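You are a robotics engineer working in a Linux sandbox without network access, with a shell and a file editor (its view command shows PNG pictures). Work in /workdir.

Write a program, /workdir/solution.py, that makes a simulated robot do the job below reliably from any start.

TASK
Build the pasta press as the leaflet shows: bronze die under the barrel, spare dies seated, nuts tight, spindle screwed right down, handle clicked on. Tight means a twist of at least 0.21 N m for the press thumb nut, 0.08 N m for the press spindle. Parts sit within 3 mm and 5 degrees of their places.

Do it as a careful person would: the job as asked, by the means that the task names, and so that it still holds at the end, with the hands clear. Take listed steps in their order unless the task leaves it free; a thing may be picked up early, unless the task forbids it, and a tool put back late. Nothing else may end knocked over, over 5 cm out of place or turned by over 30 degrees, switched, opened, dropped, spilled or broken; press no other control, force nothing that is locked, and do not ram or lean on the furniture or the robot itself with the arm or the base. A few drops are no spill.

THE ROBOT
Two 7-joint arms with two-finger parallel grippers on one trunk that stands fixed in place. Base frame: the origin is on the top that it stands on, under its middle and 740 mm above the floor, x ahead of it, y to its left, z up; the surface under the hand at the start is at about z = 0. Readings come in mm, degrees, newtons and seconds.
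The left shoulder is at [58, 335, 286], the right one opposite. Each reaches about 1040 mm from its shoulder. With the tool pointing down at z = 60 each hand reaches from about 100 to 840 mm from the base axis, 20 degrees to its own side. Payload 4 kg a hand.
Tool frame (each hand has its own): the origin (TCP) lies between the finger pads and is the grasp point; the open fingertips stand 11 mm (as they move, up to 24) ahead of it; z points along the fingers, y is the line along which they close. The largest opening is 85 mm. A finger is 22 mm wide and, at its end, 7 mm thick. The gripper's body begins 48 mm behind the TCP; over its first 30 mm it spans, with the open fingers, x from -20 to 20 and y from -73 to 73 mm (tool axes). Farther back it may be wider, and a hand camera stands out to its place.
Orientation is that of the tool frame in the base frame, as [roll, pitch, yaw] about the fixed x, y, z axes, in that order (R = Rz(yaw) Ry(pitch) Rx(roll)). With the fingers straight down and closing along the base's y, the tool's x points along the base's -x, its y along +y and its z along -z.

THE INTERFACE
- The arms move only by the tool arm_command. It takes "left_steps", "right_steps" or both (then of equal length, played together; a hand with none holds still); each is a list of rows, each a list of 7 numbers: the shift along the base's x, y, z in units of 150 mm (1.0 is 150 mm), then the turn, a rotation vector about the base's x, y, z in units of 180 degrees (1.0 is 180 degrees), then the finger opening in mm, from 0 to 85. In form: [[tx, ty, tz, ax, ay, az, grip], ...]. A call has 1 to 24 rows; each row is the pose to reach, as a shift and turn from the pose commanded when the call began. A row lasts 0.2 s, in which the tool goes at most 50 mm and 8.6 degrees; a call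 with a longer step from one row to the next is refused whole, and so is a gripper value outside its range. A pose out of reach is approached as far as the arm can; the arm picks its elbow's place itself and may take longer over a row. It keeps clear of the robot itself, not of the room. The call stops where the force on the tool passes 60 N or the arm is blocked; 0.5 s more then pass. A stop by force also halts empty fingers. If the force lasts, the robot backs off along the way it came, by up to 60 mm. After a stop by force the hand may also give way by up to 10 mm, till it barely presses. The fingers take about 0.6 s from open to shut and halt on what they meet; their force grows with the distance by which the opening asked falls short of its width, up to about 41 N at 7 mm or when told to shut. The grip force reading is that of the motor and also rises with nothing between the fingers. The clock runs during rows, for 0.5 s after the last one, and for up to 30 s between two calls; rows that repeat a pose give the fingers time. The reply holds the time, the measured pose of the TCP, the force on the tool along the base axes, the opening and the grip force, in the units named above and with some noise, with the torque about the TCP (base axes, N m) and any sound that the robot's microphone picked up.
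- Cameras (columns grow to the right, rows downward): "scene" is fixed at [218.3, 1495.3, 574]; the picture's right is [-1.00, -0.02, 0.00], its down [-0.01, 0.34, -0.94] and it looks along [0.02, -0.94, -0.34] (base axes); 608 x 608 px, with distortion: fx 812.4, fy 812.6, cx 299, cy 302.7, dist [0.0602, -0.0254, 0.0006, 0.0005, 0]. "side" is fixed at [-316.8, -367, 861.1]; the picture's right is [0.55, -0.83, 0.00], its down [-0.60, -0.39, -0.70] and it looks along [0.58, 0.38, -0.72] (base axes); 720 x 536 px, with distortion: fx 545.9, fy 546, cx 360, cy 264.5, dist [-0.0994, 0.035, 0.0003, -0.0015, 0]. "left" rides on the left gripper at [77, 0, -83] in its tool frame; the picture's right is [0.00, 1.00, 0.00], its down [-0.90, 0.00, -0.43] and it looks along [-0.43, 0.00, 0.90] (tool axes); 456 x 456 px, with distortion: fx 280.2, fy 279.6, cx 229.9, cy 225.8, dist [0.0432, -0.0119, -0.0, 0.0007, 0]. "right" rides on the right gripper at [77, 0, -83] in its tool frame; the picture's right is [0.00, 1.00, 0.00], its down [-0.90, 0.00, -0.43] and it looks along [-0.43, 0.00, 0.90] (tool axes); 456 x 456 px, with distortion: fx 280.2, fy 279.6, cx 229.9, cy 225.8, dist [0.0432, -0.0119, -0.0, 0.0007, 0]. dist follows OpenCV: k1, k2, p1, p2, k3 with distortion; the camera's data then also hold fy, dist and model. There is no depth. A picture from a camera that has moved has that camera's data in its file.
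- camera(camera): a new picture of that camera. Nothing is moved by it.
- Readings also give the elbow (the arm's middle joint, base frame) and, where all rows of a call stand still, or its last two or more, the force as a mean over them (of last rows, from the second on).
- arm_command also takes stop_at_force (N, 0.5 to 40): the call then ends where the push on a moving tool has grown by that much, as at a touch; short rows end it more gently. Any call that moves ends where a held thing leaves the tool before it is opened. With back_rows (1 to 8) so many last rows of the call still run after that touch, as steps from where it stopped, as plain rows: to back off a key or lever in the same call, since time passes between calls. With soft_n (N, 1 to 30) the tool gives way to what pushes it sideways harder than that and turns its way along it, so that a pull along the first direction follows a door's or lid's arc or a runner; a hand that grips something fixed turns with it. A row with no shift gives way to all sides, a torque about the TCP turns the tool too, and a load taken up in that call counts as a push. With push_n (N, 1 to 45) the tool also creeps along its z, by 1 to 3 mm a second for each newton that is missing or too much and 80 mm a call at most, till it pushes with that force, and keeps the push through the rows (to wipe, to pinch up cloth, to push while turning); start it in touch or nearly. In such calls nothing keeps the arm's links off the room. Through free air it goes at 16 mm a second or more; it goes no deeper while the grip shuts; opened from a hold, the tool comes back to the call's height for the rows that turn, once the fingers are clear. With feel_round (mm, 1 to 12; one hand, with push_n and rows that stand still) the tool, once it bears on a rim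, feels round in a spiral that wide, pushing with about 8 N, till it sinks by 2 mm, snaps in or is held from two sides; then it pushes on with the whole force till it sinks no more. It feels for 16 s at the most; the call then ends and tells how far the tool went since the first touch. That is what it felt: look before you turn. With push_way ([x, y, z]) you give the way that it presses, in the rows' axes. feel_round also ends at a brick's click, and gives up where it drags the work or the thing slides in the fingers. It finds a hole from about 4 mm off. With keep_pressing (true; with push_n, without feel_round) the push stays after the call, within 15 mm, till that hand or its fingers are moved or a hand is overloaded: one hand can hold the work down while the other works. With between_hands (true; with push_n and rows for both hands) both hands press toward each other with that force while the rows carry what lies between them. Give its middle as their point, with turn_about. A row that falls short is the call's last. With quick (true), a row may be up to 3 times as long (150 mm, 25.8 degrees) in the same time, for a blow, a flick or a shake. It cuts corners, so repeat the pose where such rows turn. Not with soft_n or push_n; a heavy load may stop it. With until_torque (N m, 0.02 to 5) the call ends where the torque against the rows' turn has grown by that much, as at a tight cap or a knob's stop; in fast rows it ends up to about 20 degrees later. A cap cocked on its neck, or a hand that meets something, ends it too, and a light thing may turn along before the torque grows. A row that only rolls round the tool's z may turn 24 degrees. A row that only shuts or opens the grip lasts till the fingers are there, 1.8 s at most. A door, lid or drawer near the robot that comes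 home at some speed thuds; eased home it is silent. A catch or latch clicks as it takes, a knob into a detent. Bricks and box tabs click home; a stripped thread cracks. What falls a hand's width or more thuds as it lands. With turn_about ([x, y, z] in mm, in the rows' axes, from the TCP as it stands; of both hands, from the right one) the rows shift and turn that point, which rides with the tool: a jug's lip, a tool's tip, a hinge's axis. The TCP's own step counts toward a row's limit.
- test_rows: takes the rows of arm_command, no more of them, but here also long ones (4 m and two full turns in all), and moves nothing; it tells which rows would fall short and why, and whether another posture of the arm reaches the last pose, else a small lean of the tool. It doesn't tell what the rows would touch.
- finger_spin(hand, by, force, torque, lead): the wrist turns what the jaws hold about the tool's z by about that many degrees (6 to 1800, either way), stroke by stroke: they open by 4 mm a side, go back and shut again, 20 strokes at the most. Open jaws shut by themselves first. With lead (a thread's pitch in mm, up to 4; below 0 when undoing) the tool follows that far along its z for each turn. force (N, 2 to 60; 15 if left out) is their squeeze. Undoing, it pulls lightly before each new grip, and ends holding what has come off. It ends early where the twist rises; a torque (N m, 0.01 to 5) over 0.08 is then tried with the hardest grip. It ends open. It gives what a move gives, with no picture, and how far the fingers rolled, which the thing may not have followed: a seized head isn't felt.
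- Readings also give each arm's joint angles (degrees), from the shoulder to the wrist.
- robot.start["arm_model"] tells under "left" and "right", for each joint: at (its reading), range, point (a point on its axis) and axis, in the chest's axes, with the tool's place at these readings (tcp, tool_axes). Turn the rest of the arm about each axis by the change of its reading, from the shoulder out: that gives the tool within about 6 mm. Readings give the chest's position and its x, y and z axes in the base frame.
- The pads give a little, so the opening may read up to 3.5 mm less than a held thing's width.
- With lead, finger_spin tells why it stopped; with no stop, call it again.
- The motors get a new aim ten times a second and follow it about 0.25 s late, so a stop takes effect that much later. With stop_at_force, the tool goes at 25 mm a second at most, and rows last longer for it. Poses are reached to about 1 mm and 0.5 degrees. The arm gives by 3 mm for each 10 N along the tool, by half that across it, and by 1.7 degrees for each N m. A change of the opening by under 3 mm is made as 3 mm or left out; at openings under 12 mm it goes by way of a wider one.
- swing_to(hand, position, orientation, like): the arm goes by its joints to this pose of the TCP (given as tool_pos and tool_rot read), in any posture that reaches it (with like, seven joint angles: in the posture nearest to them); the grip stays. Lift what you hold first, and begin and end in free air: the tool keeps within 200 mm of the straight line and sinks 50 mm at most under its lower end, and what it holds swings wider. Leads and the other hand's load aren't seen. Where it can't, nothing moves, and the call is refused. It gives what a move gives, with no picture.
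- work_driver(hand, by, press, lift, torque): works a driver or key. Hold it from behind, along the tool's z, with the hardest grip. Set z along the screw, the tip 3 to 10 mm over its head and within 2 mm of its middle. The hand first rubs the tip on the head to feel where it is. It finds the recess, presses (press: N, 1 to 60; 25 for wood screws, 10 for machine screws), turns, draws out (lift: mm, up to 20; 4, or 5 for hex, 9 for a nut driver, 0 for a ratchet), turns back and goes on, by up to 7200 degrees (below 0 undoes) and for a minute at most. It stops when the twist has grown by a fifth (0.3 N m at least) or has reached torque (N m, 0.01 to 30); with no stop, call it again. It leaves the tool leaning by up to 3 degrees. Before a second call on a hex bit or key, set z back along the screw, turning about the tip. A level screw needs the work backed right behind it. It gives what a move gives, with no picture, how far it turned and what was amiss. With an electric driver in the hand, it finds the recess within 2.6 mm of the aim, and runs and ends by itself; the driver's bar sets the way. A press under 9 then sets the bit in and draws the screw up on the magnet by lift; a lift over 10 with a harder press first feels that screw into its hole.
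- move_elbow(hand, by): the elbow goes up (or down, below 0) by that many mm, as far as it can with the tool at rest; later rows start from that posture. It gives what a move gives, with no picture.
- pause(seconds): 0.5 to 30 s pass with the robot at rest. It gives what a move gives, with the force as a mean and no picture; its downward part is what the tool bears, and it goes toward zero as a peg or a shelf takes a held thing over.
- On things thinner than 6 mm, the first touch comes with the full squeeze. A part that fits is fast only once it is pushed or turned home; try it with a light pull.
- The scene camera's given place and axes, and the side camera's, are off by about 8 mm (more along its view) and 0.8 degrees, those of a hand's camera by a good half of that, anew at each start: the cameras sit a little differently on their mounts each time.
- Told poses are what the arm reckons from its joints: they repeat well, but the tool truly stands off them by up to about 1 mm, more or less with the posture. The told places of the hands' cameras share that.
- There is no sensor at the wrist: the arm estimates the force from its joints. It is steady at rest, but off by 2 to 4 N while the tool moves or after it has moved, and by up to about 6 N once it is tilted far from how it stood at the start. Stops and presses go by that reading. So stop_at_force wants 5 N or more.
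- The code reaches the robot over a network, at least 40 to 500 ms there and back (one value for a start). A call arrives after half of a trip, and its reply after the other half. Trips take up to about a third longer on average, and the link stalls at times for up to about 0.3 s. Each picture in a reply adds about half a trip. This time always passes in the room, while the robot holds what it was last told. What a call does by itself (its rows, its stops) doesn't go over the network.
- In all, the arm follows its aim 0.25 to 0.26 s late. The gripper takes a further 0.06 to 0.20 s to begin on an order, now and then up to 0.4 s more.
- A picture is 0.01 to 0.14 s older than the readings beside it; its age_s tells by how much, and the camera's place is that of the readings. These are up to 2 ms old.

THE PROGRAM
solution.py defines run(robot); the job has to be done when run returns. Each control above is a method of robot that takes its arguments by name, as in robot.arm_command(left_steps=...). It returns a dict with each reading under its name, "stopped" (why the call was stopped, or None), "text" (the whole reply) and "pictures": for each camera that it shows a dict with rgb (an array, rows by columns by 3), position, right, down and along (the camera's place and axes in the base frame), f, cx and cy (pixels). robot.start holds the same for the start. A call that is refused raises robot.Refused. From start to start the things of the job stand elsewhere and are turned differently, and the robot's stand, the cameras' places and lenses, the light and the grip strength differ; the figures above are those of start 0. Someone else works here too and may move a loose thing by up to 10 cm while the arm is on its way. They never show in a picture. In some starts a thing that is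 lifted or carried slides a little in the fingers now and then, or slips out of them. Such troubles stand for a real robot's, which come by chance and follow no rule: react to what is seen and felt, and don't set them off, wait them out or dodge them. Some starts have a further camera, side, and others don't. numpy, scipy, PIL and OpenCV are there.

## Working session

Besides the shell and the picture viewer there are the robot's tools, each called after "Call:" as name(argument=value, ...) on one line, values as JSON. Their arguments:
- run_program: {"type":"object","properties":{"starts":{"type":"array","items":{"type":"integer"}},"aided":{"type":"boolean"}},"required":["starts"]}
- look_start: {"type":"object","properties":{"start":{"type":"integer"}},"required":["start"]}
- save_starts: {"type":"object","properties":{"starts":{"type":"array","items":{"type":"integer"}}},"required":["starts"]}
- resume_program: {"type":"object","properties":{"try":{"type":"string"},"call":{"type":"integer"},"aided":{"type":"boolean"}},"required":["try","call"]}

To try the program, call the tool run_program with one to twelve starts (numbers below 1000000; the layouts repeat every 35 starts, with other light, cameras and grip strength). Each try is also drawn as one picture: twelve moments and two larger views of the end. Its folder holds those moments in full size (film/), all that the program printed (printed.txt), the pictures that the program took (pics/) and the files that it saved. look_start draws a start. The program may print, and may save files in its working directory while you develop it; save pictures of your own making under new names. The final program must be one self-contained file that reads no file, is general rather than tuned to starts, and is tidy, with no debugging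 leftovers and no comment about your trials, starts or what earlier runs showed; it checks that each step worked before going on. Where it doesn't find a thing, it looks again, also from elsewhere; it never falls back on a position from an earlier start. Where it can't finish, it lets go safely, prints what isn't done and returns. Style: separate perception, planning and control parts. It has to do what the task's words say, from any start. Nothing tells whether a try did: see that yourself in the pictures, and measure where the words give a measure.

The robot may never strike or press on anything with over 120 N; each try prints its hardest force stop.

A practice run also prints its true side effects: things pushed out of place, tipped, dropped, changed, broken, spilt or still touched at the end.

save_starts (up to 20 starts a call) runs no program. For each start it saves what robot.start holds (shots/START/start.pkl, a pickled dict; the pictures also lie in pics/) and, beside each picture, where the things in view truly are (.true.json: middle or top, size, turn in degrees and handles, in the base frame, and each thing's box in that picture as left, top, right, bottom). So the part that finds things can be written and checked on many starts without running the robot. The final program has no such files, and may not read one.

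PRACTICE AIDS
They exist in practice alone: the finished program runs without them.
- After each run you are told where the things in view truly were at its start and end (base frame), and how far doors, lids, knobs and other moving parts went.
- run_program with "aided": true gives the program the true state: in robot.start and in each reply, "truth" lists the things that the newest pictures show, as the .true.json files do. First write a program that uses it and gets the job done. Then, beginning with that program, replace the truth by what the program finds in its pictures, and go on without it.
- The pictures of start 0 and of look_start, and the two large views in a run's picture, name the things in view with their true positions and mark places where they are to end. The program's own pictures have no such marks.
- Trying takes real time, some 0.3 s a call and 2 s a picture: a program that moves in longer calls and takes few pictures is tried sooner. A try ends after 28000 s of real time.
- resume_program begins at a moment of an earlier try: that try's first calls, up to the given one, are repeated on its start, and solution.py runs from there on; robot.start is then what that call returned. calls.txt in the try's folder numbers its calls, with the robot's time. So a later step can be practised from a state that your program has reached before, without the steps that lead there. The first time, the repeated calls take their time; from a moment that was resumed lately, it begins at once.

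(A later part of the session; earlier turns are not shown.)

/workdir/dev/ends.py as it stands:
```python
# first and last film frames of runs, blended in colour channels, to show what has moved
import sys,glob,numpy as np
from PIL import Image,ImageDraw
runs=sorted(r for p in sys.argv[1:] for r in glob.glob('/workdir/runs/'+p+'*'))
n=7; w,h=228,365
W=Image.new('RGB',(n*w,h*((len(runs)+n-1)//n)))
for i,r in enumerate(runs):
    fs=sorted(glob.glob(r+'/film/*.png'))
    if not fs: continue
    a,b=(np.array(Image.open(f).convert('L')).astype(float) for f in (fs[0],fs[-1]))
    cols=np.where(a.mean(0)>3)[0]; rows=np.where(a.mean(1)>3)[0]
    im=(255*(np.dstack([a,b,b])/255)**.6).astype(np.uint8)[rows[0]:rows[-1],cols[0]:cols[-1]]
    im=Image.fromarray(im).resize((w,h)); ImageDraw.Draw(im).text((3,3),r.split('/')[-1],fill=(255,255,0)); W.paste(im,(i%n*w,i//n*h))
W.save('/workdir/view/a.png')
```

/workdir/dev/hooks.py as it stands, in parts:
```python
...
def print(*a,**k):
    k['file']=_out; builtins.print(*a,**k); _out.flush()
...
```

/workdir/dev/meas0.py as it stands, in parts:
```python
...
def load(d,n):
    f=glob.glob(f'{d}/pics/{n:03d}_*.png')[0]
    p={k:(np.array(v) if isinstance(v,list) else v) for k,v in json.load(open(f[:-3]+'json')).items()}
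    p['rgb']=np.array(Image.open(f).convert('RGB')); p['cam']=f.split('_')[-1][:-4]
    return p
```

Call:
run_program(starts=[140,145,146,147,148,149,151,152,153,154,155,156])

```text
start 140: the program ran to its end; ended at 1812 s after 854 calls; force stops 0; side effects: none; picture: runs/042_start140/film.png
truly, at the start (base frame, mm): pasta press base middle [279.0, 236.0, 110.0], turned 12.0 degrees; catch dish middle [451.0, 554.0, 12.0], turned -158.0 degrees; white die middle [172.0, 53.0, 8.0], turned 157.0 degrees; red die middle [276.0, -182.0, 8.0], turned 151.0 degrees; short press column middle [357.0, -165.0, 31.0], turned -69.0 degrees; long press column middle [435.0, -132.0, 60.0], turned -90.0 degrees; short press column middle [501.0, -102.0, 31.0], turned 87.0 degrees; long press column middle [435.0, -187.0, 60.0], turned -90.0 degrees; die plate middle [336.0, 416.0, 6.0], turned -145.0 degrees; bronze die middle [86.0, -100.0, 8.0], turned -117.0 degrees; press barrel middle [158.0, 520.0, 32.0], turned 127.0 degrees; press piston middle [630.0, -215.0, 38.0], turned 50.0 degrees; press bridge middle [510.0, 393.0, 11.0], turned -83.0 degrees; press thumb nut middle [254.0, -12.0, 8.0], turned -3.0 degrees; press thumb nut middle [342.0, -101.0, 8.0], turned -179.0 degrees; press spindle middle [435.0, -244.0, 52.0], turned -90.0 degrees
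truly, at the end (base frame, mm): pasta press base middle [279.0, 236.0, 110.0], turned 12.0 degrees; catch dish middle [274.0, 260.0, 28.0], turned 12.0 degrees; white die middle [241.0, 186.0, 24.0], turned -131.0 degrees; red die middle [334.0, 205.0, 24.0], turned -30.0 degrees; short press column middle [202.0, 246.0, 47.0], turned 64.0 degrees; long press column middle [203.0, 245.0, 140.0], turned 28.0 degrees; short press column middle [343.0, 275.0, 47.0], turned 69.0 degrees; long press column middle [344.0, 275.0, 140.0], turned 149.0 degrees; die plate middle [274.0, 261.0, 84.0], turned -168.0 degrees; bronze die middle [275.0, 261.0, 92.0], turned 140.0 degrees; press barrel middle [275.0, 261.0, 122.0], turned 53.0 degrees; press piston middle [275.0, 262.0, 137.0], turned 137.0 degrees; press bridge middle [273.0, 261.0, 201.0], turned 12.0 degrees; press thumb nut middle [344.0, 275.0, 209.0], turned 0.0 degrees; press thumb nut middle [203.0, 245.0, 209.0], turned 6.0 degrees; press spindle middle [273.0, 261.0, 223.0], turned 120.0 degrees
die plate: the die plate has slipped out of the fingers
The pasta press is built.

start 145: the program ran to its end; ended at 2056 s after 832 calls; force stops 0; side effects: none; picture: runs/042_start145/film.png
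truly, at the start (base frame, mm): pasta press base middle [332.0, 38.0, 110.0], turned -90.0 degrees; catch dish middle [451.0, 346.0, 12.0], turned 78.0 degrees; white die middle [208.0, -78.0, 8.0], turned 131.0 degrees; red die middle [140.0, -253.0, 8.0], turned -136.0 degrees; short press column middle [427.0, -317.0, 31.0], turned -111.0 degrees; long press column middle [486.0, -136.0, 60.0], turned -103.0 degrees; short press column middle [454.0, 23.0, 10.0], turned 52.0 degrees; long press column middle [474.0, -189.0, 60.0], turned -103.0 degrees; die plate middle [135.0, 91.0, 6.0], turned -74.0 degrees; bronze die middle [232.0, -153.0, 8.0], turned -162.0 degrees; press barrel middle [299.0, 402.0, 32.0], turned 73.0 degrees; press piston middle [357.0, -444.0, 38.0], turned -145.0 degrees; press bridge middle [360.0, 250.0, 11.0], turned -84.0 degrees; press thumb nut middle [349.0, -117.0, 8.0], turned -73.0 degrees; press thumb nut middle [315.0, -183.0, 8.0], turned 104.0 degrees; press spindle middle [376.0, -231.0, 12.0], turned 64.0 degrees
truly, at the end (base frame, mm): pasta press base middle [332.0, 38.0, 110.0], turned -90.0 degrees; catch dish middle [357.0, 37.0, 28.0], turned -90.0 degrees; white die middle [291.0, 87.0, 24.0], turned 56.0 degrees; red die middle [291.0, -11.0, 24.0], turned 14.0 degrees; short press column middle [357.0, 111.0, 47.0], turned 131.0 degrees; long press column middle [357.0, 110.0, 140.0], turned -67.0 degrees; short press column middle [358.0, -33.0, 47.0], turned -163.0 degrees; long press column middle [357.0, -33.0, 140.0], turned -96.0 degrees; die plate middle [357.0, 37.0, 84.0], turned -90.0 degrees; bronze die middle [358.0, 37.0, 92.0], turned -132.0 degrees; press barrel middle [357.0, 37.0,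 122.0], turned -121.0 degrees; press piston middle [358.0, 37.0, 137.0], turned 99.0 degrees; press bridge middle [356.0, 38.0, 201.0], turned 90.0 degrees; press thumb nut middle [357.0, -34.0, 209.0], turned 36.0 degrees; press thumb nut middle [357.0, 110.0, 209.0], turned -143.0 degrees; press spindle middle [356.0, 38.0, 223.0], turned -136.0 degrees
The pasta press is built.

start 146: the program ran to its end; ended at 1778 s after 850 calls; force stops 0; side effects: none; picture: runs/042_start146/film.png
truly, at the start (base frame, mm): pasta press base middle [282.0, 188.0, 110.0], turned -90.0 degrees; catch dish middle [139.0, 231.0, 12.0], turned -96.0 degrees; white die middle [217.0, 25.0, 8.0], turned 51.0 degrees; red die middle [313.0, -201.0, 8.0], turned 133.0 degrees; short press column middle [513.0, -196.0, 31.0], turned 122.0 degrees; long press column middle [405.0, -40.0, 60.0], turned -94.0 degrees; short press column middle [167.0, 123.0, 31.0], turned 48.0 degrees; long press column middle [402.0, -95.0, 60.0], turned -94.0 degrees; die plate middle [138.0, 450.0, 6.0], turned -8.0 degrees; bronze die middle [98.0, -52.0, 8.0], turned 94.0 degrees; press barrel middle [368.0, 589.0, 32.0], turned -15.0 degrees; press piston middle [-1.0, -105.0, 38.0], turned 65.0 degrees; press bridge middle [213.0, 352.0, 11.0], turned -16.0 degrees; press thumb nut middle [338.0, 13.0, 8.0], turned -94.0 degrees; press thumb nut middle [222.0, -81.0, 8.0], turned 146.0 degrees; press spindle middle [434.0, -309.0, 12.0], turned 166.0 degrees
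truly, at the end (base frame, mm): pasta press base middle [282.0, 188.0, 110.0], turned -90.0 degrees; catch dish middle [307.0, 188.0, 28.0], turned -90.0 degrees; white die middle [241.0, 237.0, 24.0], turned -114.0 degrees; red die middle [241.0, 139.0, 24.0], turned 89.0 degrees; short press column middle [306.0, 116.0, 47.0], turned -27.0 degrees; long press column middle [307.0, 117.0, 140.0], turned 147.0 degrees; short press column middle [308.0, 260.0, 47.0], turned -157.0 degrees; long press column middle [307.0, 261.0, 140.0], turned 10.0 degrees; die plate middle [307.0, 188.0, 84.0], turned -90.0 degrees; bronze die middle [307.0, 188.0, 92.0], turned 139.0 degrees; press barrel middle [307.0, 189.0, 122.0], turned 166.0 degrees; press piston middle [307.0, 190.0, 137.0], turned -10.0 degrees; press bridge middle [307.0, 188.0, 201.0], turned 90.0 degrees; press thumb nut middle [307.0, 116.0, 209.0], turned 102.0 degrees; press thumb nut middle [307.0, 260.0, 209.0], turned 48.0 degrees; press spindle middle [307.0, 188.0, 223.0], turned -149.0 degrees
The pasta press is built.

start 147: the program ran to its end; ended at 2227 s after 987 calls; force stops 0; side effects: none; picture: runs/042_start147/film.png
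truly, at the start (base frame, mm): pasta press base middle [215.0, -26.0, 110.0], turned 96.0 degrees; catch dish middle [471.0, 396.0, 12.0], turned 92.0 degrees; white die middle [90.0, -64.0, 8.0], turned 51.0 degrees; red die middle [200.0, -247.0, 8.0], turned -85.0 degrees; short press column middle [348.0, 13.0, 31.0], turned -23.0 degrees; long press column middle [464.0, -248.0, 60.0], turned -93.0 degrees; short press column middle [492.0, -442.0, 31.0], turned 167.0 degrees; long press column middle [461.0, -303.0, 60.0], turned -93.0 degrees; die plate middle [129.0, 193.0, 6.0], turned 6.0 degrees; bronze die middle [87.0, -241.0, 8.0], turned 44.0 degrees; press barrel middle [273.0, 210.0, 32.0], turned 157.0 degrees; press piston middle [269.0, -337.0, 38.0], turned 15.0 degrees; press bridge middle [408.0, 216.0, 11.0], turned -105.0 degrees; press thumb nut middle [241.0, -184.0, 8.0], turned -128.0 degrees; press thumb nut middle [293.0, -173.0, 8.0], turned 157.0 degrees; press spindle middle [405.0, -324.0, 15.0], turned -149.0 degrees
truly, at the end (base frame, mm): pasta press base middle [214.0, -26.0, 110.0], turned 96.0 degrees; catch dish middle [188.0, -29.0, 28.0], turned 95.0 degrees; white die middle [260.0, -71.0, 24.0], turned -168.0 degrees; red die middle [251.0, 26.0, 24.0], turned -124.0 degrees; short press column middle [197.0, -100.0, 47.0], turned -93.0 degrees; long press column middle [195.0, -100.0, 140.0], turned -15.0 degrees; short press column middle [182.0, 44.0, 47.0], turned 40.0 degrees; long press column middle [182.0, 43.0, 140.0], turned 137.0 degrees; die plate middle [189.0, -30.0, 84.0], turned 96.0 degrees; bronze die middle [189.0, -30.0, 92.0], turned -56.0 degrees; press barrel middle [188.0, -30.0, 122.0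], turned 71.0 degrees; press piston middle [188.0, -30.0, 137.0], turned -41.0 degrees; press bridge middle [189.0, -28.0, 201.0], turned -85.0 degrees; press thumb nut middle [196.0, -100.0, 209.0], turned -128.0 degrees; press thumb nut middle [182.0, 43.0, 209.0], turned 124.0 degrees; press spindle middle [189.0, -28.0, 223.0], turned 12.0 degrees
die plate: the die plate has slipped out of the fingers
die plate: the die plate has slipped out of the fingers
barrel: the barrel has slipped out of the fingers
The pasta press is built.

start 148: the program ran to its end; ended at 2341 s after 989 calls; force stops 0; side effects: none; picture: runs/042_start148/film.png
truly, at the start (base frame, mm): pasta press base middle [352.0, -45.0, 110.0], turned -100.0 degrees; catch dish middle [469.0, 156.0, 12.0], turned 122.0 degrees; white die middle [280.0, -201.0, 8.0], turned -71.0 degrees; red die middle [314.0, -523.0, 8.0], turned 12.0 degrees; short press column middle [182.0, -249.0, 31.0], turned 148.0 degrees; long press column middle [436.0, -374.0, 60.0], turned -95.0 degrees; short press column middle [247.0, -259.0, 31.0], turned 154.0 degrees; long press column middle [431.0, -429.0, 60.0], turned -95.0 degrees; die plate middle [188.0, 176.0, 6.0], turned 154.0 degrees; bronze die middle [308.0, -361.0, 8.0], turned 29.0 degrees; press barrel middle [376.0, 286.0, 32.0], turned 21.0 degrees; press piston middle [531.0, -423.0, 38.0], turned -142.0 degrees; press bridge middle [205.0, -54.0, 11.0], turned -88.0 degrees; press thumb nut middle [410.0, -194.0, 8.0], turned 108.0 degrees; press thumb nut middle [341.0, -221.0, 8.0], turned -69.0 degrees; press spindle middle [441.0, -556.0, 12.0], turned -128.0 degrees
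truly, at the end (base frame, mm): pasta press base middle [352.0, -45.0, 110.0], turned -100.0 degrees; catch dish middle [377.0, -49.0, 28.0], turned -99.0 degrees; white die middle [320.0, 10.0, 24.0], turned -50.0 degrees; red die middle [303.0, -85.0, 24.0], turned 3.0 degrees; short press column middle [365.0, -119.0, 47.0], turned -118.0 degrees; long press column middle [365.0, -120.0, 140.0], turned 13.0 degrees; short press column middle [389.0, 22.0, 47.0], turned 85.0 degrees; long press column middle [389.0, 22.0, 140.0], turned 75.0 degrees; die plate middle [378.0, -49.0, 84.0], turned 80.0 degrees; bronze die middle [377.0, -50.0, 92.0], turned -73.0 degrees; press barrel middle [377.0, -50.0, 122.0], turned -111.0 degrees; press piston middle [377.0, -50.0, 137.0], turned -76.0 degrees; press bridge middle [377.0, -48.0, 201.0], turned -100.0 degrees; press thumb nut middle [389.0, 22.0, 209.0], turned -82.0 degrees; press thumb nut middle [365.0, -120.0, 209.0], turned -41.0 degrees; press spindle middle [377.0, -48.0, 223.0], turned 125.0 degrees
barrel: the barrel has slipped out of the fingers
bridge: the bridge has slipped out of the fingers
bridge: the bridge has slipped out of the fingers
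The pasta press is built.

start 149: the program ran to its end; ended at 2004 s after 977 calls; force stops 0; side effects: none; picture: runs/042_start149/film.png
truly, at the start (base frame, mm): pasta press base middle [357.0, 46.0, 110.0], turned -96.0 degrees; catch dish middle [438.0, 304.0, 12.0], turned 59.0 degrees; white die middle [198.0, -80.0, 8.0], turned -68.0 degrees; red die middle [202.0, -235.0, 8.0], turned -139.0 degrees; short press column middle [512.0, -62.0, 31.0], turned -8.0 degrees; long press column middle [425.0, -251.0, 60.0], turned -89.0 degrees; short press column middle [278.0, -325.0, 31.0], turned 145.0 degrees; long press column middle [426.0, -306.0, 60.0], turned -89.0 degrees; die plate middle [246.0, 300.0, 6.0], turned 84.0 degrees; bronze die middle [269.0, -121.0, 8.0], turned -28.0 degrees; press barrel middle [408.0, 421.0, 32.0], turned 131.0 degrees; press piston middle [526.0, -129.0, 38.0], turned 16.0 degrees; press bridge middle [322.0, 307.0, 11.0], turned -87.0 degrees; press thumb nut middle [344.0, -130.0, 8.0], turned 59.0 degrees; press thumb nut middle [306.0, -242.0, 8.0], turned 134.0 degrees; press spindle middle [315.0, -383.0, 12.0], turned -115.0 degrees
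truly, at the end (base frame, mm): pasta press base middle [356.0, 45.0, 110.0], turned -97.0 degrees; catch dish middle [381.0, 41.0, 28.0], turned -97.0 degrees; white die middle [320.0, 99.0, 24.0], turned -105.0 degrees; red die middle [308.0, 2.0, 24.0], turned -175.0 degrees; short press column middle [371.0, -30.0, 47.0], turned -29.0 degrees; long press column middle [390.0, 114.0, 140.0], turned 127.0 degrees; short press column middle [390.0, 113.0, 47.0], turned -42.0 degrees; long press column middle [370.0, -30.0, 140.0], turned 87.0 degrees; die plate middle [381.0, 42.0, 84.0], turned 82.0 degrees; bronze die middle [381.0, 42.0, 92.0], turned -6.0 degrees; press barrel middle [382.0, 42.0, 122.0], turned 168.0 degrees; press piston middle [382.0, 42.0, 137.0], turned 23.0 degrees; press bridge middle [380.0, 43.0, 201.0], turned -98.0 degrees; press thumb nut middle [390.0, 113.0, 209.0], turned 16.0 degrees; press thumb nut middle [551.0, -17.0, 8.0], turned -54.0 degrees; press spindle middle [315.0, -383.0, 12.0], turned -116.0 degrees
nut: the nut is not felt in its place
nut: the nut is not felt in its place
nut: the nut is not felt in its place
nut: the nut is not felt in its place
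nut: the nut is not felt in its place
nut: the nut is not felt in its place
nut: the nut is not felt in its place
nut: the nut is not felt in its place
nut: the nut is not felt in its place
nut: the nut is not felt in its place
nut: the nut is not felt in its place
nut: the nut is not felt in its place
nut: the nut is not felt in its place
nut: the nut is not felt in its place
nut: the nut is not felt in its place
nut: the nut is not felt in its place
Stopped: the nut could not be fitted
Not done: nut, spindle, handle

start 151: the program ran to its end; ended at 1885 s after 874 calls; force stops 0; side effects: none; picture: runs/042_start151/film.png
truly, at the start (base frame, mm): pasta press base middle [329.0, 60.0, 110.0], turned -89.0 degrees; catch dish middle [543.0, 420.0, 12.0], turned -103.0 degrees; white die middle [211.0, -125.0, 8.0], turned -57.0 degrees; red die middle [193.0, -319.0, 8.0], turned -100.0 degrees; short press column middle [579.0, -223.0, 31.0], turned 1.0 degrees; long press column middle [464.0, -257.0, 60.0], turned -87.0 degrees; short press column middle [432.0, -22.0, 31.0], turned -160.0 degrees; long press column middle [467.0, -311.0, 60.0], turned -87.0 degrees; die plate middle [159.0, 159.0, 6.0], turned -103.0 degrees; bronze die middle [86.0, -54.0, 8.0], turned -141.0 degrees; press barrel middle [356.0, 493.0, 32.0], turned -136.0 degrees; press piston middle [190.0, -35.0, 38.0], turned -151.0 degrees; press bridge middle [290.0, 335.0, 11.0], turned 105.0 degrees; press thumb nut middle [385.0, -81.0, 8.0], turned 63.0 degrees; press thumb nut middle [276.0, -213.0, 8.0], turned -42.0 degrees; press spindle middle [301.0, -351.0, 12.0], turned -162.0 degrees
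truly, at the end (base frame, mm): pasta press base middle [329.0, 60.0, 110.0], turned -89.0 degrees; catch dish middle [354.0, 60.0, 28.0], turned 91.0 degrees; white die middle [287.0, 108.0, 24.0], turned -71.0 degrees; red die middle [289.0, 10.0, 24.0], turned 171.0 degrees; short press column middle [355.0, -12.0, 47.0], turned -134.0 degrees; long press column middle [353.0, 132.0, 140.0], turned -130.0 degrees; short press column middle [353.0, 132.0, 47.0], turned -145.0 degrees; long press column middle [356.0, -12.0, 140.0], turned -146.0 degrees; die plate middle [354.0, 60.0, 84.0], turned -89.0 degrees; bronze die middle [355.0, 60.0, 92.0], turned -110.0 degrees; press barrel middle [355.0, 61.0, 122.0], turned -120.0 degrees; press piston middle [355.0, 61.0, 137.0], turned -60.0 degrees; press bridge middle [355.0, 60.0, 201.0], turned -89.0 degrees; press thumb nut middle [353.0, 132.0, 209.0], turned -102.0 degrees; press thumb nut middle [356.0, -12.0, 209.0], turned -146.0 degrees; press spindle middle [355.0, 60.0, 223.0], turned -158.0 degrees
die plate: the hand met something beside the die plate
The pasta press is built.

start 152: the program ran to its end; ended at 2091 s after 869 calls; force stops 0; side effects: none; picture: runs/042_start152/film.png
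truly, at the start (base frame, mm): pasta press base middle [342.0, -149.0, 110.0], turned -89.0 degrees; catch dish middle [417.0, 66.0, 12.0], turned 67.0 degrees; white die middle [175.0, -312.0, 8.0], turned -58.0 degrees; red die middle [227.0, -552.0, 8.0], turned -32.0 degrees; short press column middle [290.0, -418.0, 31.0], turned -13.0 degrees; long press column middle [452.0, -419.0, 60.0], turned -99.0 degrees; short press column middle [529.0, -131.0, 31.0], turned 29.0 degrees; long press column middle [443.0, -473.0, 60.0], turned -99.0 degrees; die plate middle [184.0, 56.0, 6.0], turned -173.0 degrees; bronze die middle [358.0, -368.0, 8.0], turned -127.0 degrees; press barrel middle [312.0, 152.0, 32.0], turned -52.0 degrees; press piston middle [598.0, -450.0, 38.0], turned 62.0 degrees; press bridge middle [186.0, -142.0, 11.0], turned 73.0 degrees; press thumb nut middle [314.0, -293.0, 8.0], turned -171.0 degrees; press thumb nut middle [220.0, -372.0, 8.0], turned 13.0 degrees; press spindle middle [548.0, -529.0, 12.0], turned -93.0 degrees
truly, at the end (base frame, mm): pasta press base middle [342.0, -149.0, 110.0], turned -89.0 degrees; catch dish middle [367.0, -148.0, 28.0], turned -89.0 degrees; white die middle [300.0, -101.0, 24.0], turned -177.0 degrees; red die middle [302.0, -199.0, 24.0], turned -77.0 degrees; short press column middle [365.0, -77.0, 47.0], turned 170.0 degrees; long press column middle [369.0, -220.0, 140.0], turned 38.0 degrees; short press column middle [368.0, -220.0, 47.0], turned -133.0 degrees; long press column middle [366.0, -76.0, 140.0], turned -38.0 degrees; die plate middle [367.0, -149.0, 84.0], turned -89.0 degrees; bronze die middle [367.0, -149.0, 92.0], turned -50.0 degrees; press barrel middle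 [367.0, -149.0, 122.0], turned 24.0 degrees; press piston middle [366.0, -149.0, 137.0], turned 93.0 degrees; press bridge middle [367.0, -150.0, 201.0], turned 91.0 degrees; press thumb nut middle [366.0, -77.0, 209.0], turned -110.0 degrees; press thumb nut middle [369.0, -221.0, 209.0], turned 3.0 degrees; press spindle middle [367.0, -150.0, 223.0], turned 150.0 degrees
The pasta press is built.

start 153: the program ran to its end; ended at 1879 s after 824 calls; force stops 0; side effects: none; picture: runs/042_start153/film.png
truly, at the start (base frame, mm): pasta press base middle [293.0, 141.0, 110.0], turned 0.0 degrees; catch dish middle [562.0, 508.0, 12.0], turned 85.0 degrees; white die middle [227.0, 6.0, 8.0], turned -111.0 degrees; red die middle [242.0, -180.0, 8.0], turned -163.0 degrees; short press column middle [542.0, -105.0, 31.0], turned 132.0 degrees; long press column middle [435.0, -134.0, 60.0], turned -91.0 degrees; short press column middle [579.0, -148.0, 31.0], turned -2.0 degrees; long press column middle [434.0, -189.0, 60.0], turned -91.0 degrees; die plate middle [216.0, 434.0, 6.0], turned -140.0 degrees; bronze die middle [128.0, -165.0, 8.0], turned 54.0 degrees; press barrel middle [277.0, 579.0, 32.0], turned -78.0 degrees; press piston middle [532.0, -231.0, 38.0], turned -79.0 degrees; press bridge middle [389.0, 414.0, 11.0], turned 100.0 degrees; press thumb nut middle [289.0, 5.0, 8.0], turned -66.0 degrees; press thumb nut middle [368.0, -72.0, 8.0], turned -179.0 degrees; press spindle middle [277.0, -318.0, 12.0], turned 22.0 degrees
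truly, at the end (base frame, mm): pasta press base middle [293.0, 141.0, 110.0], turned 0.0 degrees; catch dish middle [292.0, 165.0, 28.0], turned -1.0 degrees; white die middle [245.0, 99.0, 24.0], turned 9.0 degrees; red die middle [341.0, 99.0, 24.0], turned 47.0 degrees; short press column middle [221.0, 165.0, 47.0], turned -49.0 degrees; long press column middle [221.0, 166.0, 140.0], turned 136.0 degrees; short press column middle [365.0, 165.0, 47.0], turned 14.0 degrees; long press column middle [365.0, 166.0, 140.0], turned -76.0 degrees; die plate middle [293.0, 166.0, 84.0], turned -180.0 degrees; bronze die middle [292.0, 165.0, 92.0], turned -81.0 degrees; press barrel middle [292.0, 164.0, 122.0], turned 177.0 degrees; press piston middle [291.0, 164.0, 137.0], turned -35.0 degrees; press bridge middle [293.0, 166.0, 201.0], turned 0.0 degrees; press thumb nut middle [365.0, 166.0, 209.0], turned 31.0 degrees; press thumb nut middle [221.0, 166.0, 209.0], turned -57.0 degrees; press spindle middle [293.0, 166.0, 223.0], turned -123.0 degrees
The pasta press is built.

start 154: the program ran to its end; ended at 2540 s after 998 calls; force stops 0; side effects: none; picture: runs/042_start154/film.png
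truly, at the start (base frame, mm): pasta press base middle [353.0, 85.0, 110.0], turned 11.0 degrees; catch dish middle [387.0, 300.0, 12.0], turned -70.0 degrees; white die middle [233.0, -73.0, 8.0], turned -160.0 degrees; red die middle [208.0, -367.0, 8.0], turned 66.0 degrees; short press column middle [263.0, -285.0, 31.0], turned -26.0 degrees; long press column middle [439.0, -205.0, 60.0], turned -89.0 degrees; short press column middle [519.0, -182.0, 31.0], turned 107.0 degrees; long press column middle [440.0, -260.0, 60.0], turned -89.0 degrees; die plate middle [223.0, 491.0, 6.0], turned 128.0 degrees; bronze die middle [189.0, -199.0, 8.0], turned -118.0 degrees; press barrel middle [539.0, 367.0, 32.0], turned 98.0 degrees; press piston middle [340.0, -466.0, 38.0], turned -154.0 degrees; press bridge middle [260.0, 293.0, 11.0], turned -55.0 degrees; press thumb nut middle [365.0, -85.0, 8.0], turned -52.0 degrees; press thumb nut middle [359.0, -187.0, 8.0], turned 70.0 degrees; press spindle middle [399.0, -312.0, 16.0], turned -122.0 degrees
truly, at the end (base frame, mm): pasta press base middle [353.0, 85.0, 110.0], turned 11.0 degrees; catch dish middle [349.0, 110.0, 28.0], turned 11.0 degrees; white die middle [313.0, 35.0, 24.0], turned -73.0 degrees; red die middle [408.0, 54.0, 24.0], turned -29.0 degrees; short press column middle [277.0, 96.0, 47.0], turned -92.0 degrees; long press column middle [278.0, 95.0, 140.0], turned 40.0 degrees; short press column middle [418.0, 124.0, 47.0], turned 178.0 degrees; long press column middle [418.0, 124.0, 140.0], turned 27.0 degrees; die plate middle [349.0, 110.0, 84.0], turned 11.0 degrees; bronze die middle [349.0, 109.0, 92.0], turned -47.0 degrees; press barrel middle [348.0, 109.0, 122.0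], turned 65.0 degrees; press piston middle [348.0, 110.0, 137.0], turned -113.0 degrees; press bridge middle [348.0, 109.0, 201.0], turned 11.0 degrees; press thumb nut middle [278.0, 95.0, 209.0], turned -62.0 degrees; press thumb nut middle [419.0, 124.0, 209.0], turned 66.0 degrees; press spindle middle [348.0, 109.0, 223.0], turned -73.0 degrees
long column: the long column has slipped out of the fingers
long column: the long column has slipped out of the fingers
long column: the long column has slipped out of the fingers
handle: the handle can't be made out between the fingers
The pasta press is built.

start 155: the program ran to its end; ended at 1904 s after 831 calls; force stops 0; side effects: none; picture: runs/042_start155/film.png
truly, at the start (base frame, mm): pasta press base middle [211.0, 138.0, 110.0], turned -99.0 degrees; catch dish middle [460.0, 313.0, 12.0], turned -14.0 degrees; white die middle [120.0, -29.0, 8.0], turned 108.0 degrees; red die middle [81.0, -244.0, 8.0], turned 175.0 degrees; short press column middle [134.0, -86.0, 31.0], turned 74.0 degrees; long press column middle [435.0, -132.0, 60.0], turned -90.0 degrees; short press column middle [586.0, -219.0, 31.0], turned -155.0 degrees; long press column middle [435.0, -187.0, 60.0], turned -90.0 degrees; die plate middle [149.0, 492.0, 6.0], turned 148.0 degrees; bronze die middle [260.0, -98.0, 8.0], turned 53.0 degrees; press barrel middle [415.0, 501.0, 32.0], turned -173.0 degrees; press piston middle [370.0, 150.0, 38.0], turned 84.0 degrees; press bridge middle [429.0, 598.0, 11.0], turned 0.0 degrees; press thumb nut middle [248.0, -25.0, 8.0], turned 159.0 degrees; press thumb nut middle [358.0, -139.0, 8.0], turned -53.0 degrees; press spindle middle [349.0, -217.0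, 12.0], turned -18.0 degrees
truly, at the end (base frame, mm): pasta press base middle [211.0, 138.0, 110.0], turned -99.0 degrees; catch dish middle [236.0, 135.0, 28.0], turned 82.0 degrees; white die middle [178.0, 193.0, 24.0], turned 145.0 degrees; red die middle [163.0, 96.0, 24.0], turned -74.0 degrees; short press column middle [247.0, 207.0, 47.0], turned 111.0 degrees; long press column middle [225.0, 64.0, 140.0], turned -96.0 degrees; long press column middle [247.0, 206.0, 140.0], turned -80.0 degrees; die plate middle [236.0, 134.0, 84.0], turned -99.0 degrees; bronze die middle [235.0, 134.0, 92.0], turned 59.0 degrees; press barrel middle [234.0, 134.0, 122.0], turned 118.0 degrees; press piston middle [234.0, 133.0, 137.0], turned 76.0 degrees; press bridge middle [236.0, 134.0, 201.0], turned -99.0 degrees; press thumb nut middle [225.0, 64.0, 209.0], turned 171.0 degrees; press thumb nut middle [246.0, 206.0, 209.0], turned -34.0 degrees; press spindle middle [236.0, 134.0, 223.0], turned -154.0 degrees; press handle middle [236.0, 134.0, 273.0], turned 81.0 degrees
The pasta press is built.

start 156: the program ran to its end; ended at 1840 s after 841 calls; force stops 0; side effects: none; picture: runs/042_start156/film.png
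truly, at the start (base frame, mm): pasta press base middle [282.0, 88.0, 110.0], turned -90.0 degrees; catch dish middle [131.0, 102.0, 12.0], turned 71.0 degrees; white die middle [191.0, -96.0, 8.0], turned -101.0 degrees; red die middle [189.0, -248.0, 8.0], turned -141.0 degrees; short press column middle [265.0, -268.0, 31.0], turned -177.0 degrees; long press column middle [374.0, -182.0, 60.0], turned -89.0 degrees; short press column middle [429.0, -229.0, 31.0], turned 78.0 degrees; long press column middle [375.0, -237.0, 60.0], turned -89.0 degrees; die plate middle [211.0, 313.0, 6.0], turned -5.0 degrees; bronze die middle [280.0, -208.0, 8.0], turned -64.0 degrees; press barrel middle [244.0, 601.0, 32.0], turned -56.0 degrees; press piston middle [467.0, -80.0, 38.0], turned -21.0 degrees; press bridge middle [207.0, 492.0, 11.0], turned 17.0 degrees; press thumb nut middle [263.0, -80.0, 8.0], turned -60.0 degrees; press thumb nut middle [214.0, -172.0, 8.0], turned -125.0 degrees; press spindle middle [466.0, -192.0, 12.0], turned 103.0 degrees
truly, at the end (base frame, mm): pasta press base middle [282.0, 88.0, 110.0], turned -90.0 degrees; catch dish middle [308.0, 87.0, 28.0], turned 90.0 degrees; white die middle [240.0, 137.0, 24.0], turned 65.0 degrees; red die middle [240.0, 40.0, 24.0], turned 114.0 degrees; short press column middle [307.0, 159.0, 47.0], turned 153.0 degrees; long press column middle [307.0, 161.0, 140.0], turned -53.0 degrees; short press column middle [307.0, 16.0, 47.0], turned 169.0 degrees; long press column middle [307.0, 16.0, 140.0], turned -69.0 degrees; die plate middle [307.0, 88.0, 84.0], turned 91.0 degrees; bronze die middle [308.0, 87.0, 92.0], turned 116.0 degrees; press barrel middle [308.0, 87.0, 122.0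], turned -176.0 degrees; press piston middle [309.0, 87.0, 137.0], turned 145.0 degrees; press bridge middle [307.0, 87.0, 201.0], turned -90.0 degrees; press thumb nut middle [307.0, 160.0, 209.0], turned 24.0 degrees; press thumb nut middle [307.0, 16.0, 209.0], turned -34.0 degrees; press spindle middle [307.0, 87.0, 223.0], turned -87.0 degrees
spindle: the spindle is not where it was
The pasta press is built.
```

```bash
cd /workdir; cat dev/pics.py; python3 dev/ends.py 042; cp view/a.png view/b.png; ls runs/042_start149/pics/*.png | sed 's/.*\///' | sort -n | tr '\n' ' '; grep -c . runs/042_start149/calls.txt; grep -n finger_spin runs/042_start149/calls.txt | head -30 | tr '\n' ';'
```

```text
import sys,glob,numpy as np
from PIL import Image,ImageDraw
run=sys.argv[1]; lo,hi=int(sys.argv[2]),int(sys.argv[3]); n=int(sys.argv[4]); S=int(sys.argv[5])
fs=sorted([f for f in glob.glob(f'/workdir/runs/{run}/pics/*.png') if lo<=int(f.split('/')[-1].split('_')[0])<=hi],key=lambda f:int(f.split('/')[-1].split('_')[0]))
W=Image.new('RGB',(n*S,S*((len(fs)+n-1)//n)))
for i,f in enumerate(fs):
    im=Image.open(f).convert('RGB').resize((S,S)); ImageDraw.Draw(im).text((3,3),f.split('/')[-1],fill=(255,255,0)); W.paste(im,(i%n*S,i//n*S))
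W.save('/workdir/view/a.png')
000_left.png 000_right.png 000_scene.png 000_side.png 007_left.png 010_left.png 014_left.png 017_left.png 022_right.png 026_right.png 030_right.png 033_right.png 038_right.png 042_right.png 046_right.png 050_right.png 056_left.png 060_left.png 064_left.png 068_left.png 077_left.png 088_left.png 094_left.png 106_left.png 114_left.png 125_left.png 131_left.png 143_left.png 149_left.png 160_left.png 167_left.png 179_left.png 185_left.png 196_left.png 204_left.png 218_left.png 226_left.png 234_left.png 238_left.png 255_left.png 262_right.png 273_right.png 278_right.png 291_right.png 300_left.png 310_left.png 316_left.png 328_left.png 335_left.png 346_left.png 351_left.png 363_left.png 369_left.png 379_left.png 383_left.png 396_left.png 402_right.png 413_right.png 417_right.png 430_right.png 435_right.png 445_right.png 450_right.png 466_right.png 471_right.png 481_right.png 486_right.png 498_right.png 506_left.png 516_left.png 521_left.png 533_left.png 538_left.png 622_left.png 632_left.png 636_left.png 640_left.png 646_left.png 673_left.png 678_left.png 703_left.png 708_left.png 721_left.png 724_left.png 727_left.png 731_left.png 742_left.png 745_left.png 748_left.png 752_left.png 762_left.png 765_left.png 768_left.png 772_left.png 783_left.png 786_left.png 789_left.png 793_left.png 806_left.png 809_left.png 812_left.png 816_left.png 827_left.png 830_left.png 833_left.png 837_left.png 847_left.png 850_left.png 853_left.png 858_left.png 868_left.png 871_left.png 874_left.png 878_left.png 888_left.png 891_left.png 894_left.png 899_left.png 909_left.png 912_left.png 915_left.png 919_left.png 929_left.png 932_left.png 935_left.png 939_left.png 950_left.png 953_left.png 956_left.png 960_left.png 973_left.png 976_left.png 979_left.png 983_left.png 997_left.png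 1000_left.png 1003_left.png 1007_left.png 1017_left.png 1020_left.png 1023_left.png 1027_left.png 976
505:505 927.1 s finger_spin;508:508 939.6 s finger_spin;511:511 952.6 s finger_spin;517:517 967.9 s finger_spin;520:520 981.1 s finger_spin;525:525 995.7 s finger_spin;529:529 1009.4 s finger_spin;533:533 1023.1 s finger_spin;536:536 1036.1 s finger_spin;542:542 1051.5 s finger_spin;548:548 1066.5 s finger_spin;551:551 1079.4 s finger_spin;555:555 1110.5 s finger_spin;
```

View /workdir/view/b.png

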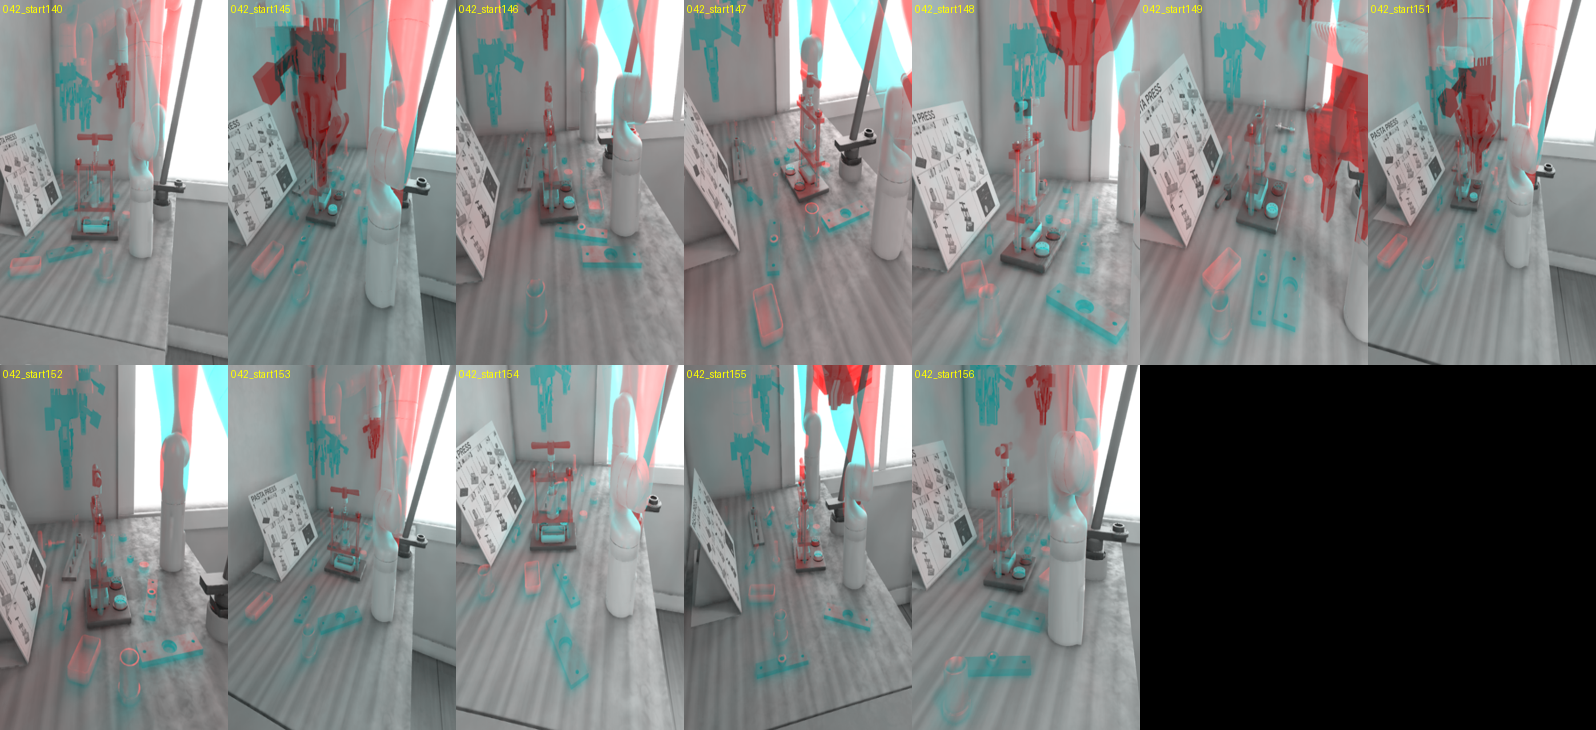

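```bash
cd /workdir; python3 dev/pics.py 042_start149 620 731 4 456; sed -n '575,680p' runs/042_start149/calls.txt | tr '\n' ';'; for n in 622 632 636 640 646 673 678 703 708; do python3 -c "
import json;P=json.load(open('runs/042_start149/pics/${n}_left.json'));print($n,P['position'],P['along'])"; done
```

```text
575 1142.0 s arm_command;576 1142.7 s arm_command;577 1144.5 s arm_command;578 1145.7 s arm_command;579 1146.8 s pause;580 1146.8 s camera;581 1148.7 s arm_command;582 1151.0 s swing_to;583 1152.0 s pause;584 1152.1 s camera;585 1157.0 s arm_command;586 1166.7 s swing_to;587 1167.7 s pause;588 1167.8 s camera;589 1172.2 s arm_command;590 1173.7 s swing_to;591 1174.6 s arm_command;592 1175.7 s pause;593 1175.8 s camera;594 1177.5 s arm_command;595 1178.6 s arm_command;596 1179.6 s arm_command;597 1180.4 s arm_command;598 1181.2 s arm_command;599 1181.9 s arm_command;600 1182.7 s arm_command;601 1183.9 s arm_command;602 1185.0 s arm_command;603 1197.7 s arm_command;604 1198.7 s arm_command;605 1199.8 s arm_command;606 1212.2 s arm_command;607 1213.7 s arm_command;608 1215.0 s arm_command;609 1224.3 s arm_command;610 1225.9 s arm_command;611 1227.5 s arm_command;612 1242.9 s arm_command;613 1244.5 s arm_command;614 1246.0 s arm_command;615 1247.8 s arm_command;616 1249.3 s swing_to;617 1250.3 s arm_command;618 1251.3 s pause;619 1251.4 s camera;620 1255.8 s arm_command;621 1257.0 s swing_to;622 1258.0 s arm_command;623 1259.1 s pause;624 1259.1 s camera;625 1264.1 s arm_command;626 1265.2 s arm_command;627 1266.4 s arm_command;628 1267.2 s arm_command;629 1268.0 s arm_command;630 1268.8 s arm_command;631 1269.5 s arm_command;632 1270.7 s arm_command;633 1271.9 s arm_command;634 1281.2 s arm_command;635 1282.3 s arm_command;636 1283.4 s arm_command;637 1290.9 s arm_command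;638 1292.2 s arm_command;639 1293.3 s arm_command;640 1303.9 s arm_command;641 1305.5 s arm_command;642 1307.2 s arm_command;643 1321.3 s arm_command;644 1323.0 s arm_command;645 1324.1 s arm_command;646 1325.5 s arm_command;647 1326.6 s pause;648 1326.6 s camera;649 1329.0 s arm_command;650 1331.0 s arm_command;651 1332.4 s swing_to;652 1333.5 s pause;653 1333.5 s camera;654 1335.1 s arm_command;655 1336.3 s arm_command;656 1337.4 s arm_command;657 1338.2 s arm_command;658 1339.0 s arm_command;659 1339.8 s arm_command;660 1340.5 s arm_command;661 1344.1 s arm_command;662 1345.3 s arm_command;663 1346.9 s arm_command;664 1358.0 s swing_to;665 1359.1 s pause;666 1359.1 s camera;667 1363.6 s swing_to;668 1364.7 s pause;669 1364.8 s camera;670 1369.2 s swing_to;671 1370.3 s pause;672 1370.3 s camera;673 1373.6 s arm_command;674 1377.5 s swing_to;675 1378.6 s pause;676 1378.6 s camera;677 1380.2 s arm_command;678 1381.4 s arm_command;679 1382.6 s arm_command;680 1383.3 s arm_command;622 [286.7, -316.8, 179.8] [0.1105, 0.4156, -0.9028]
632 [285.5, -315.8, 109.1] [0.1183, 0.4173, -0.9011]
636 [367.1, -105.6, 374.7] [0.0493, 0.4287, -0.9021]
640 [386.2, 66.9, 334.8] [-0.0575, -0.5651, -0.823]
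646 [383.5, 46.0, 335.9] [-0.042, -0.4264, -0.9036]
673 [383.1, 46.2, 335.8] [-0.0441, -0.4273, -0.903]
678 [382.2, 40.6, 342.7] [-0.0326, -0.3248, -0.9452]
703 [421.6, 27.4, 341.0] [-0.0992, -0.3291, -0.9391]
708 [381.3, 46.2, 375.1] [-0.0508, -0.4249, -0.9038]
```

View /workdir/view/a.png

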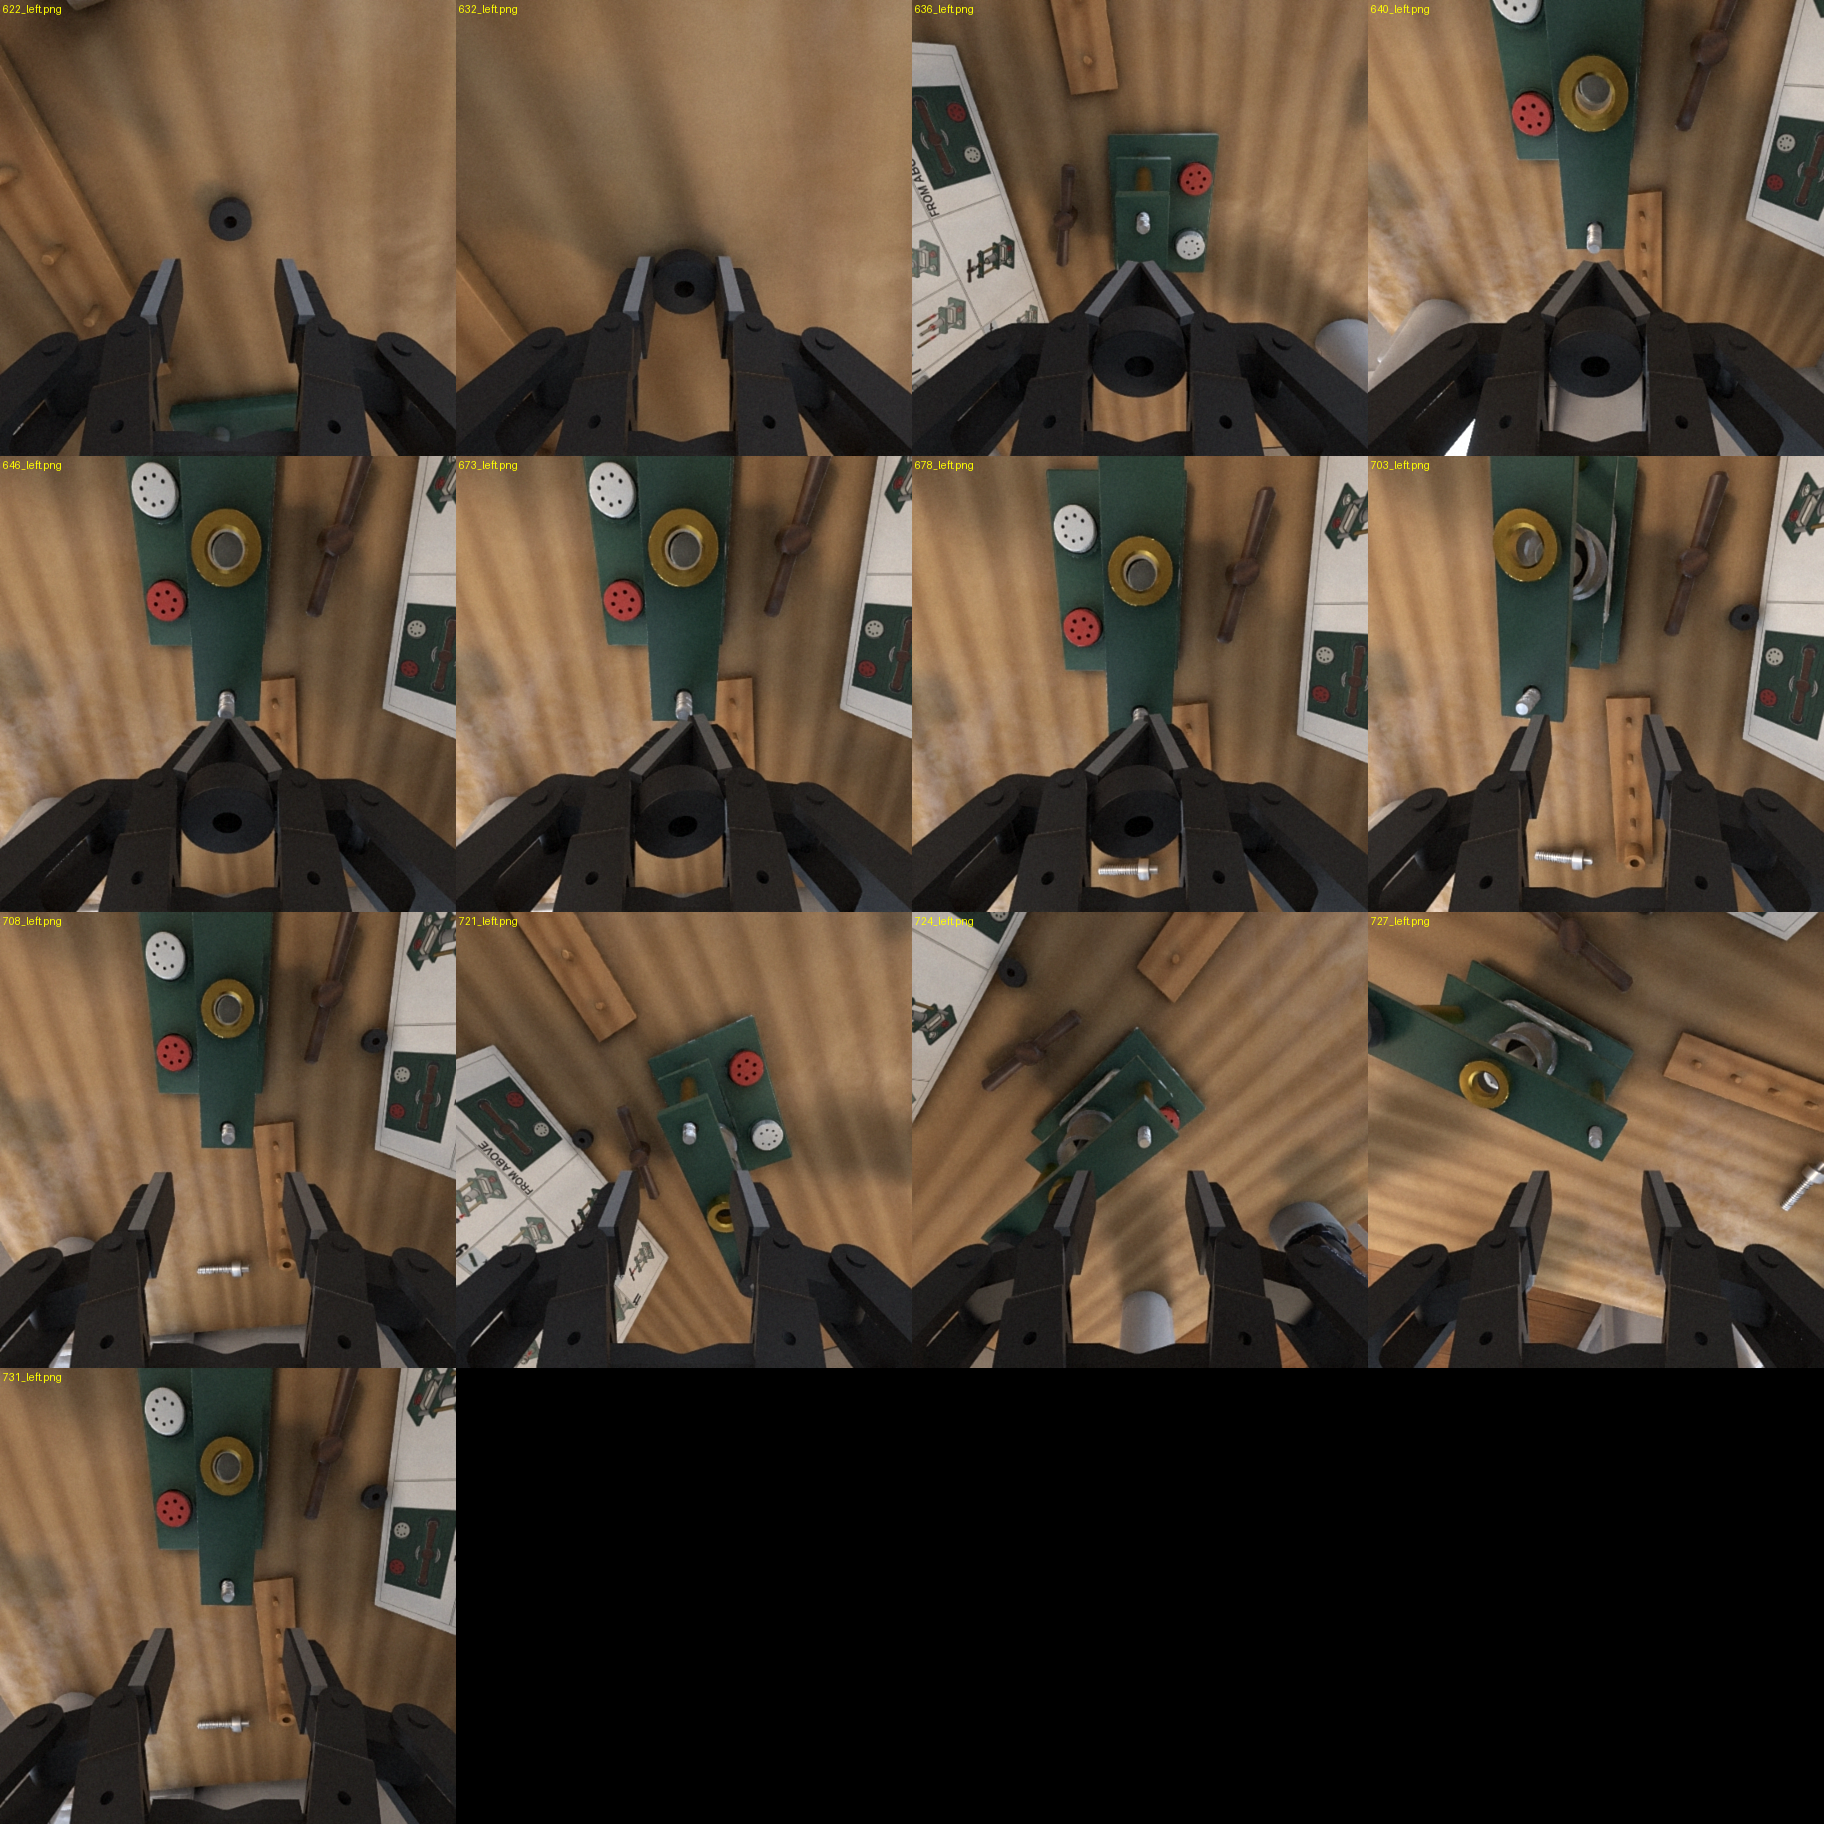

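Call:
save_starts(starts=[149,154,147,148,151])

```text
shots/149: start.pkl, pics/000_scene.true.json, pics/000_right.true.json, pics/000_left.true.json, pics/000_side.true.json
shots/154: start.pkl, pics/000_scene.true.json, pics/000_right.true.json, pics/000_left.true.json, pics/000_side.true.json
shots/147: start.pkl, pics/000_scene.true.json, pics/000_right.true.json, pics/000_left.true.json, pics/000_side.true.json
shots/148: start.pkl, pics/000_scene.true.json, pics/000_right.true.json, pics/000_left.true.json, pics/000_side.true.json
shots/151: start.pkl, pics/000_scene.true.json, pics/000_right.true.json, pics/000_left.true.json, pics/000_side.true.json
```

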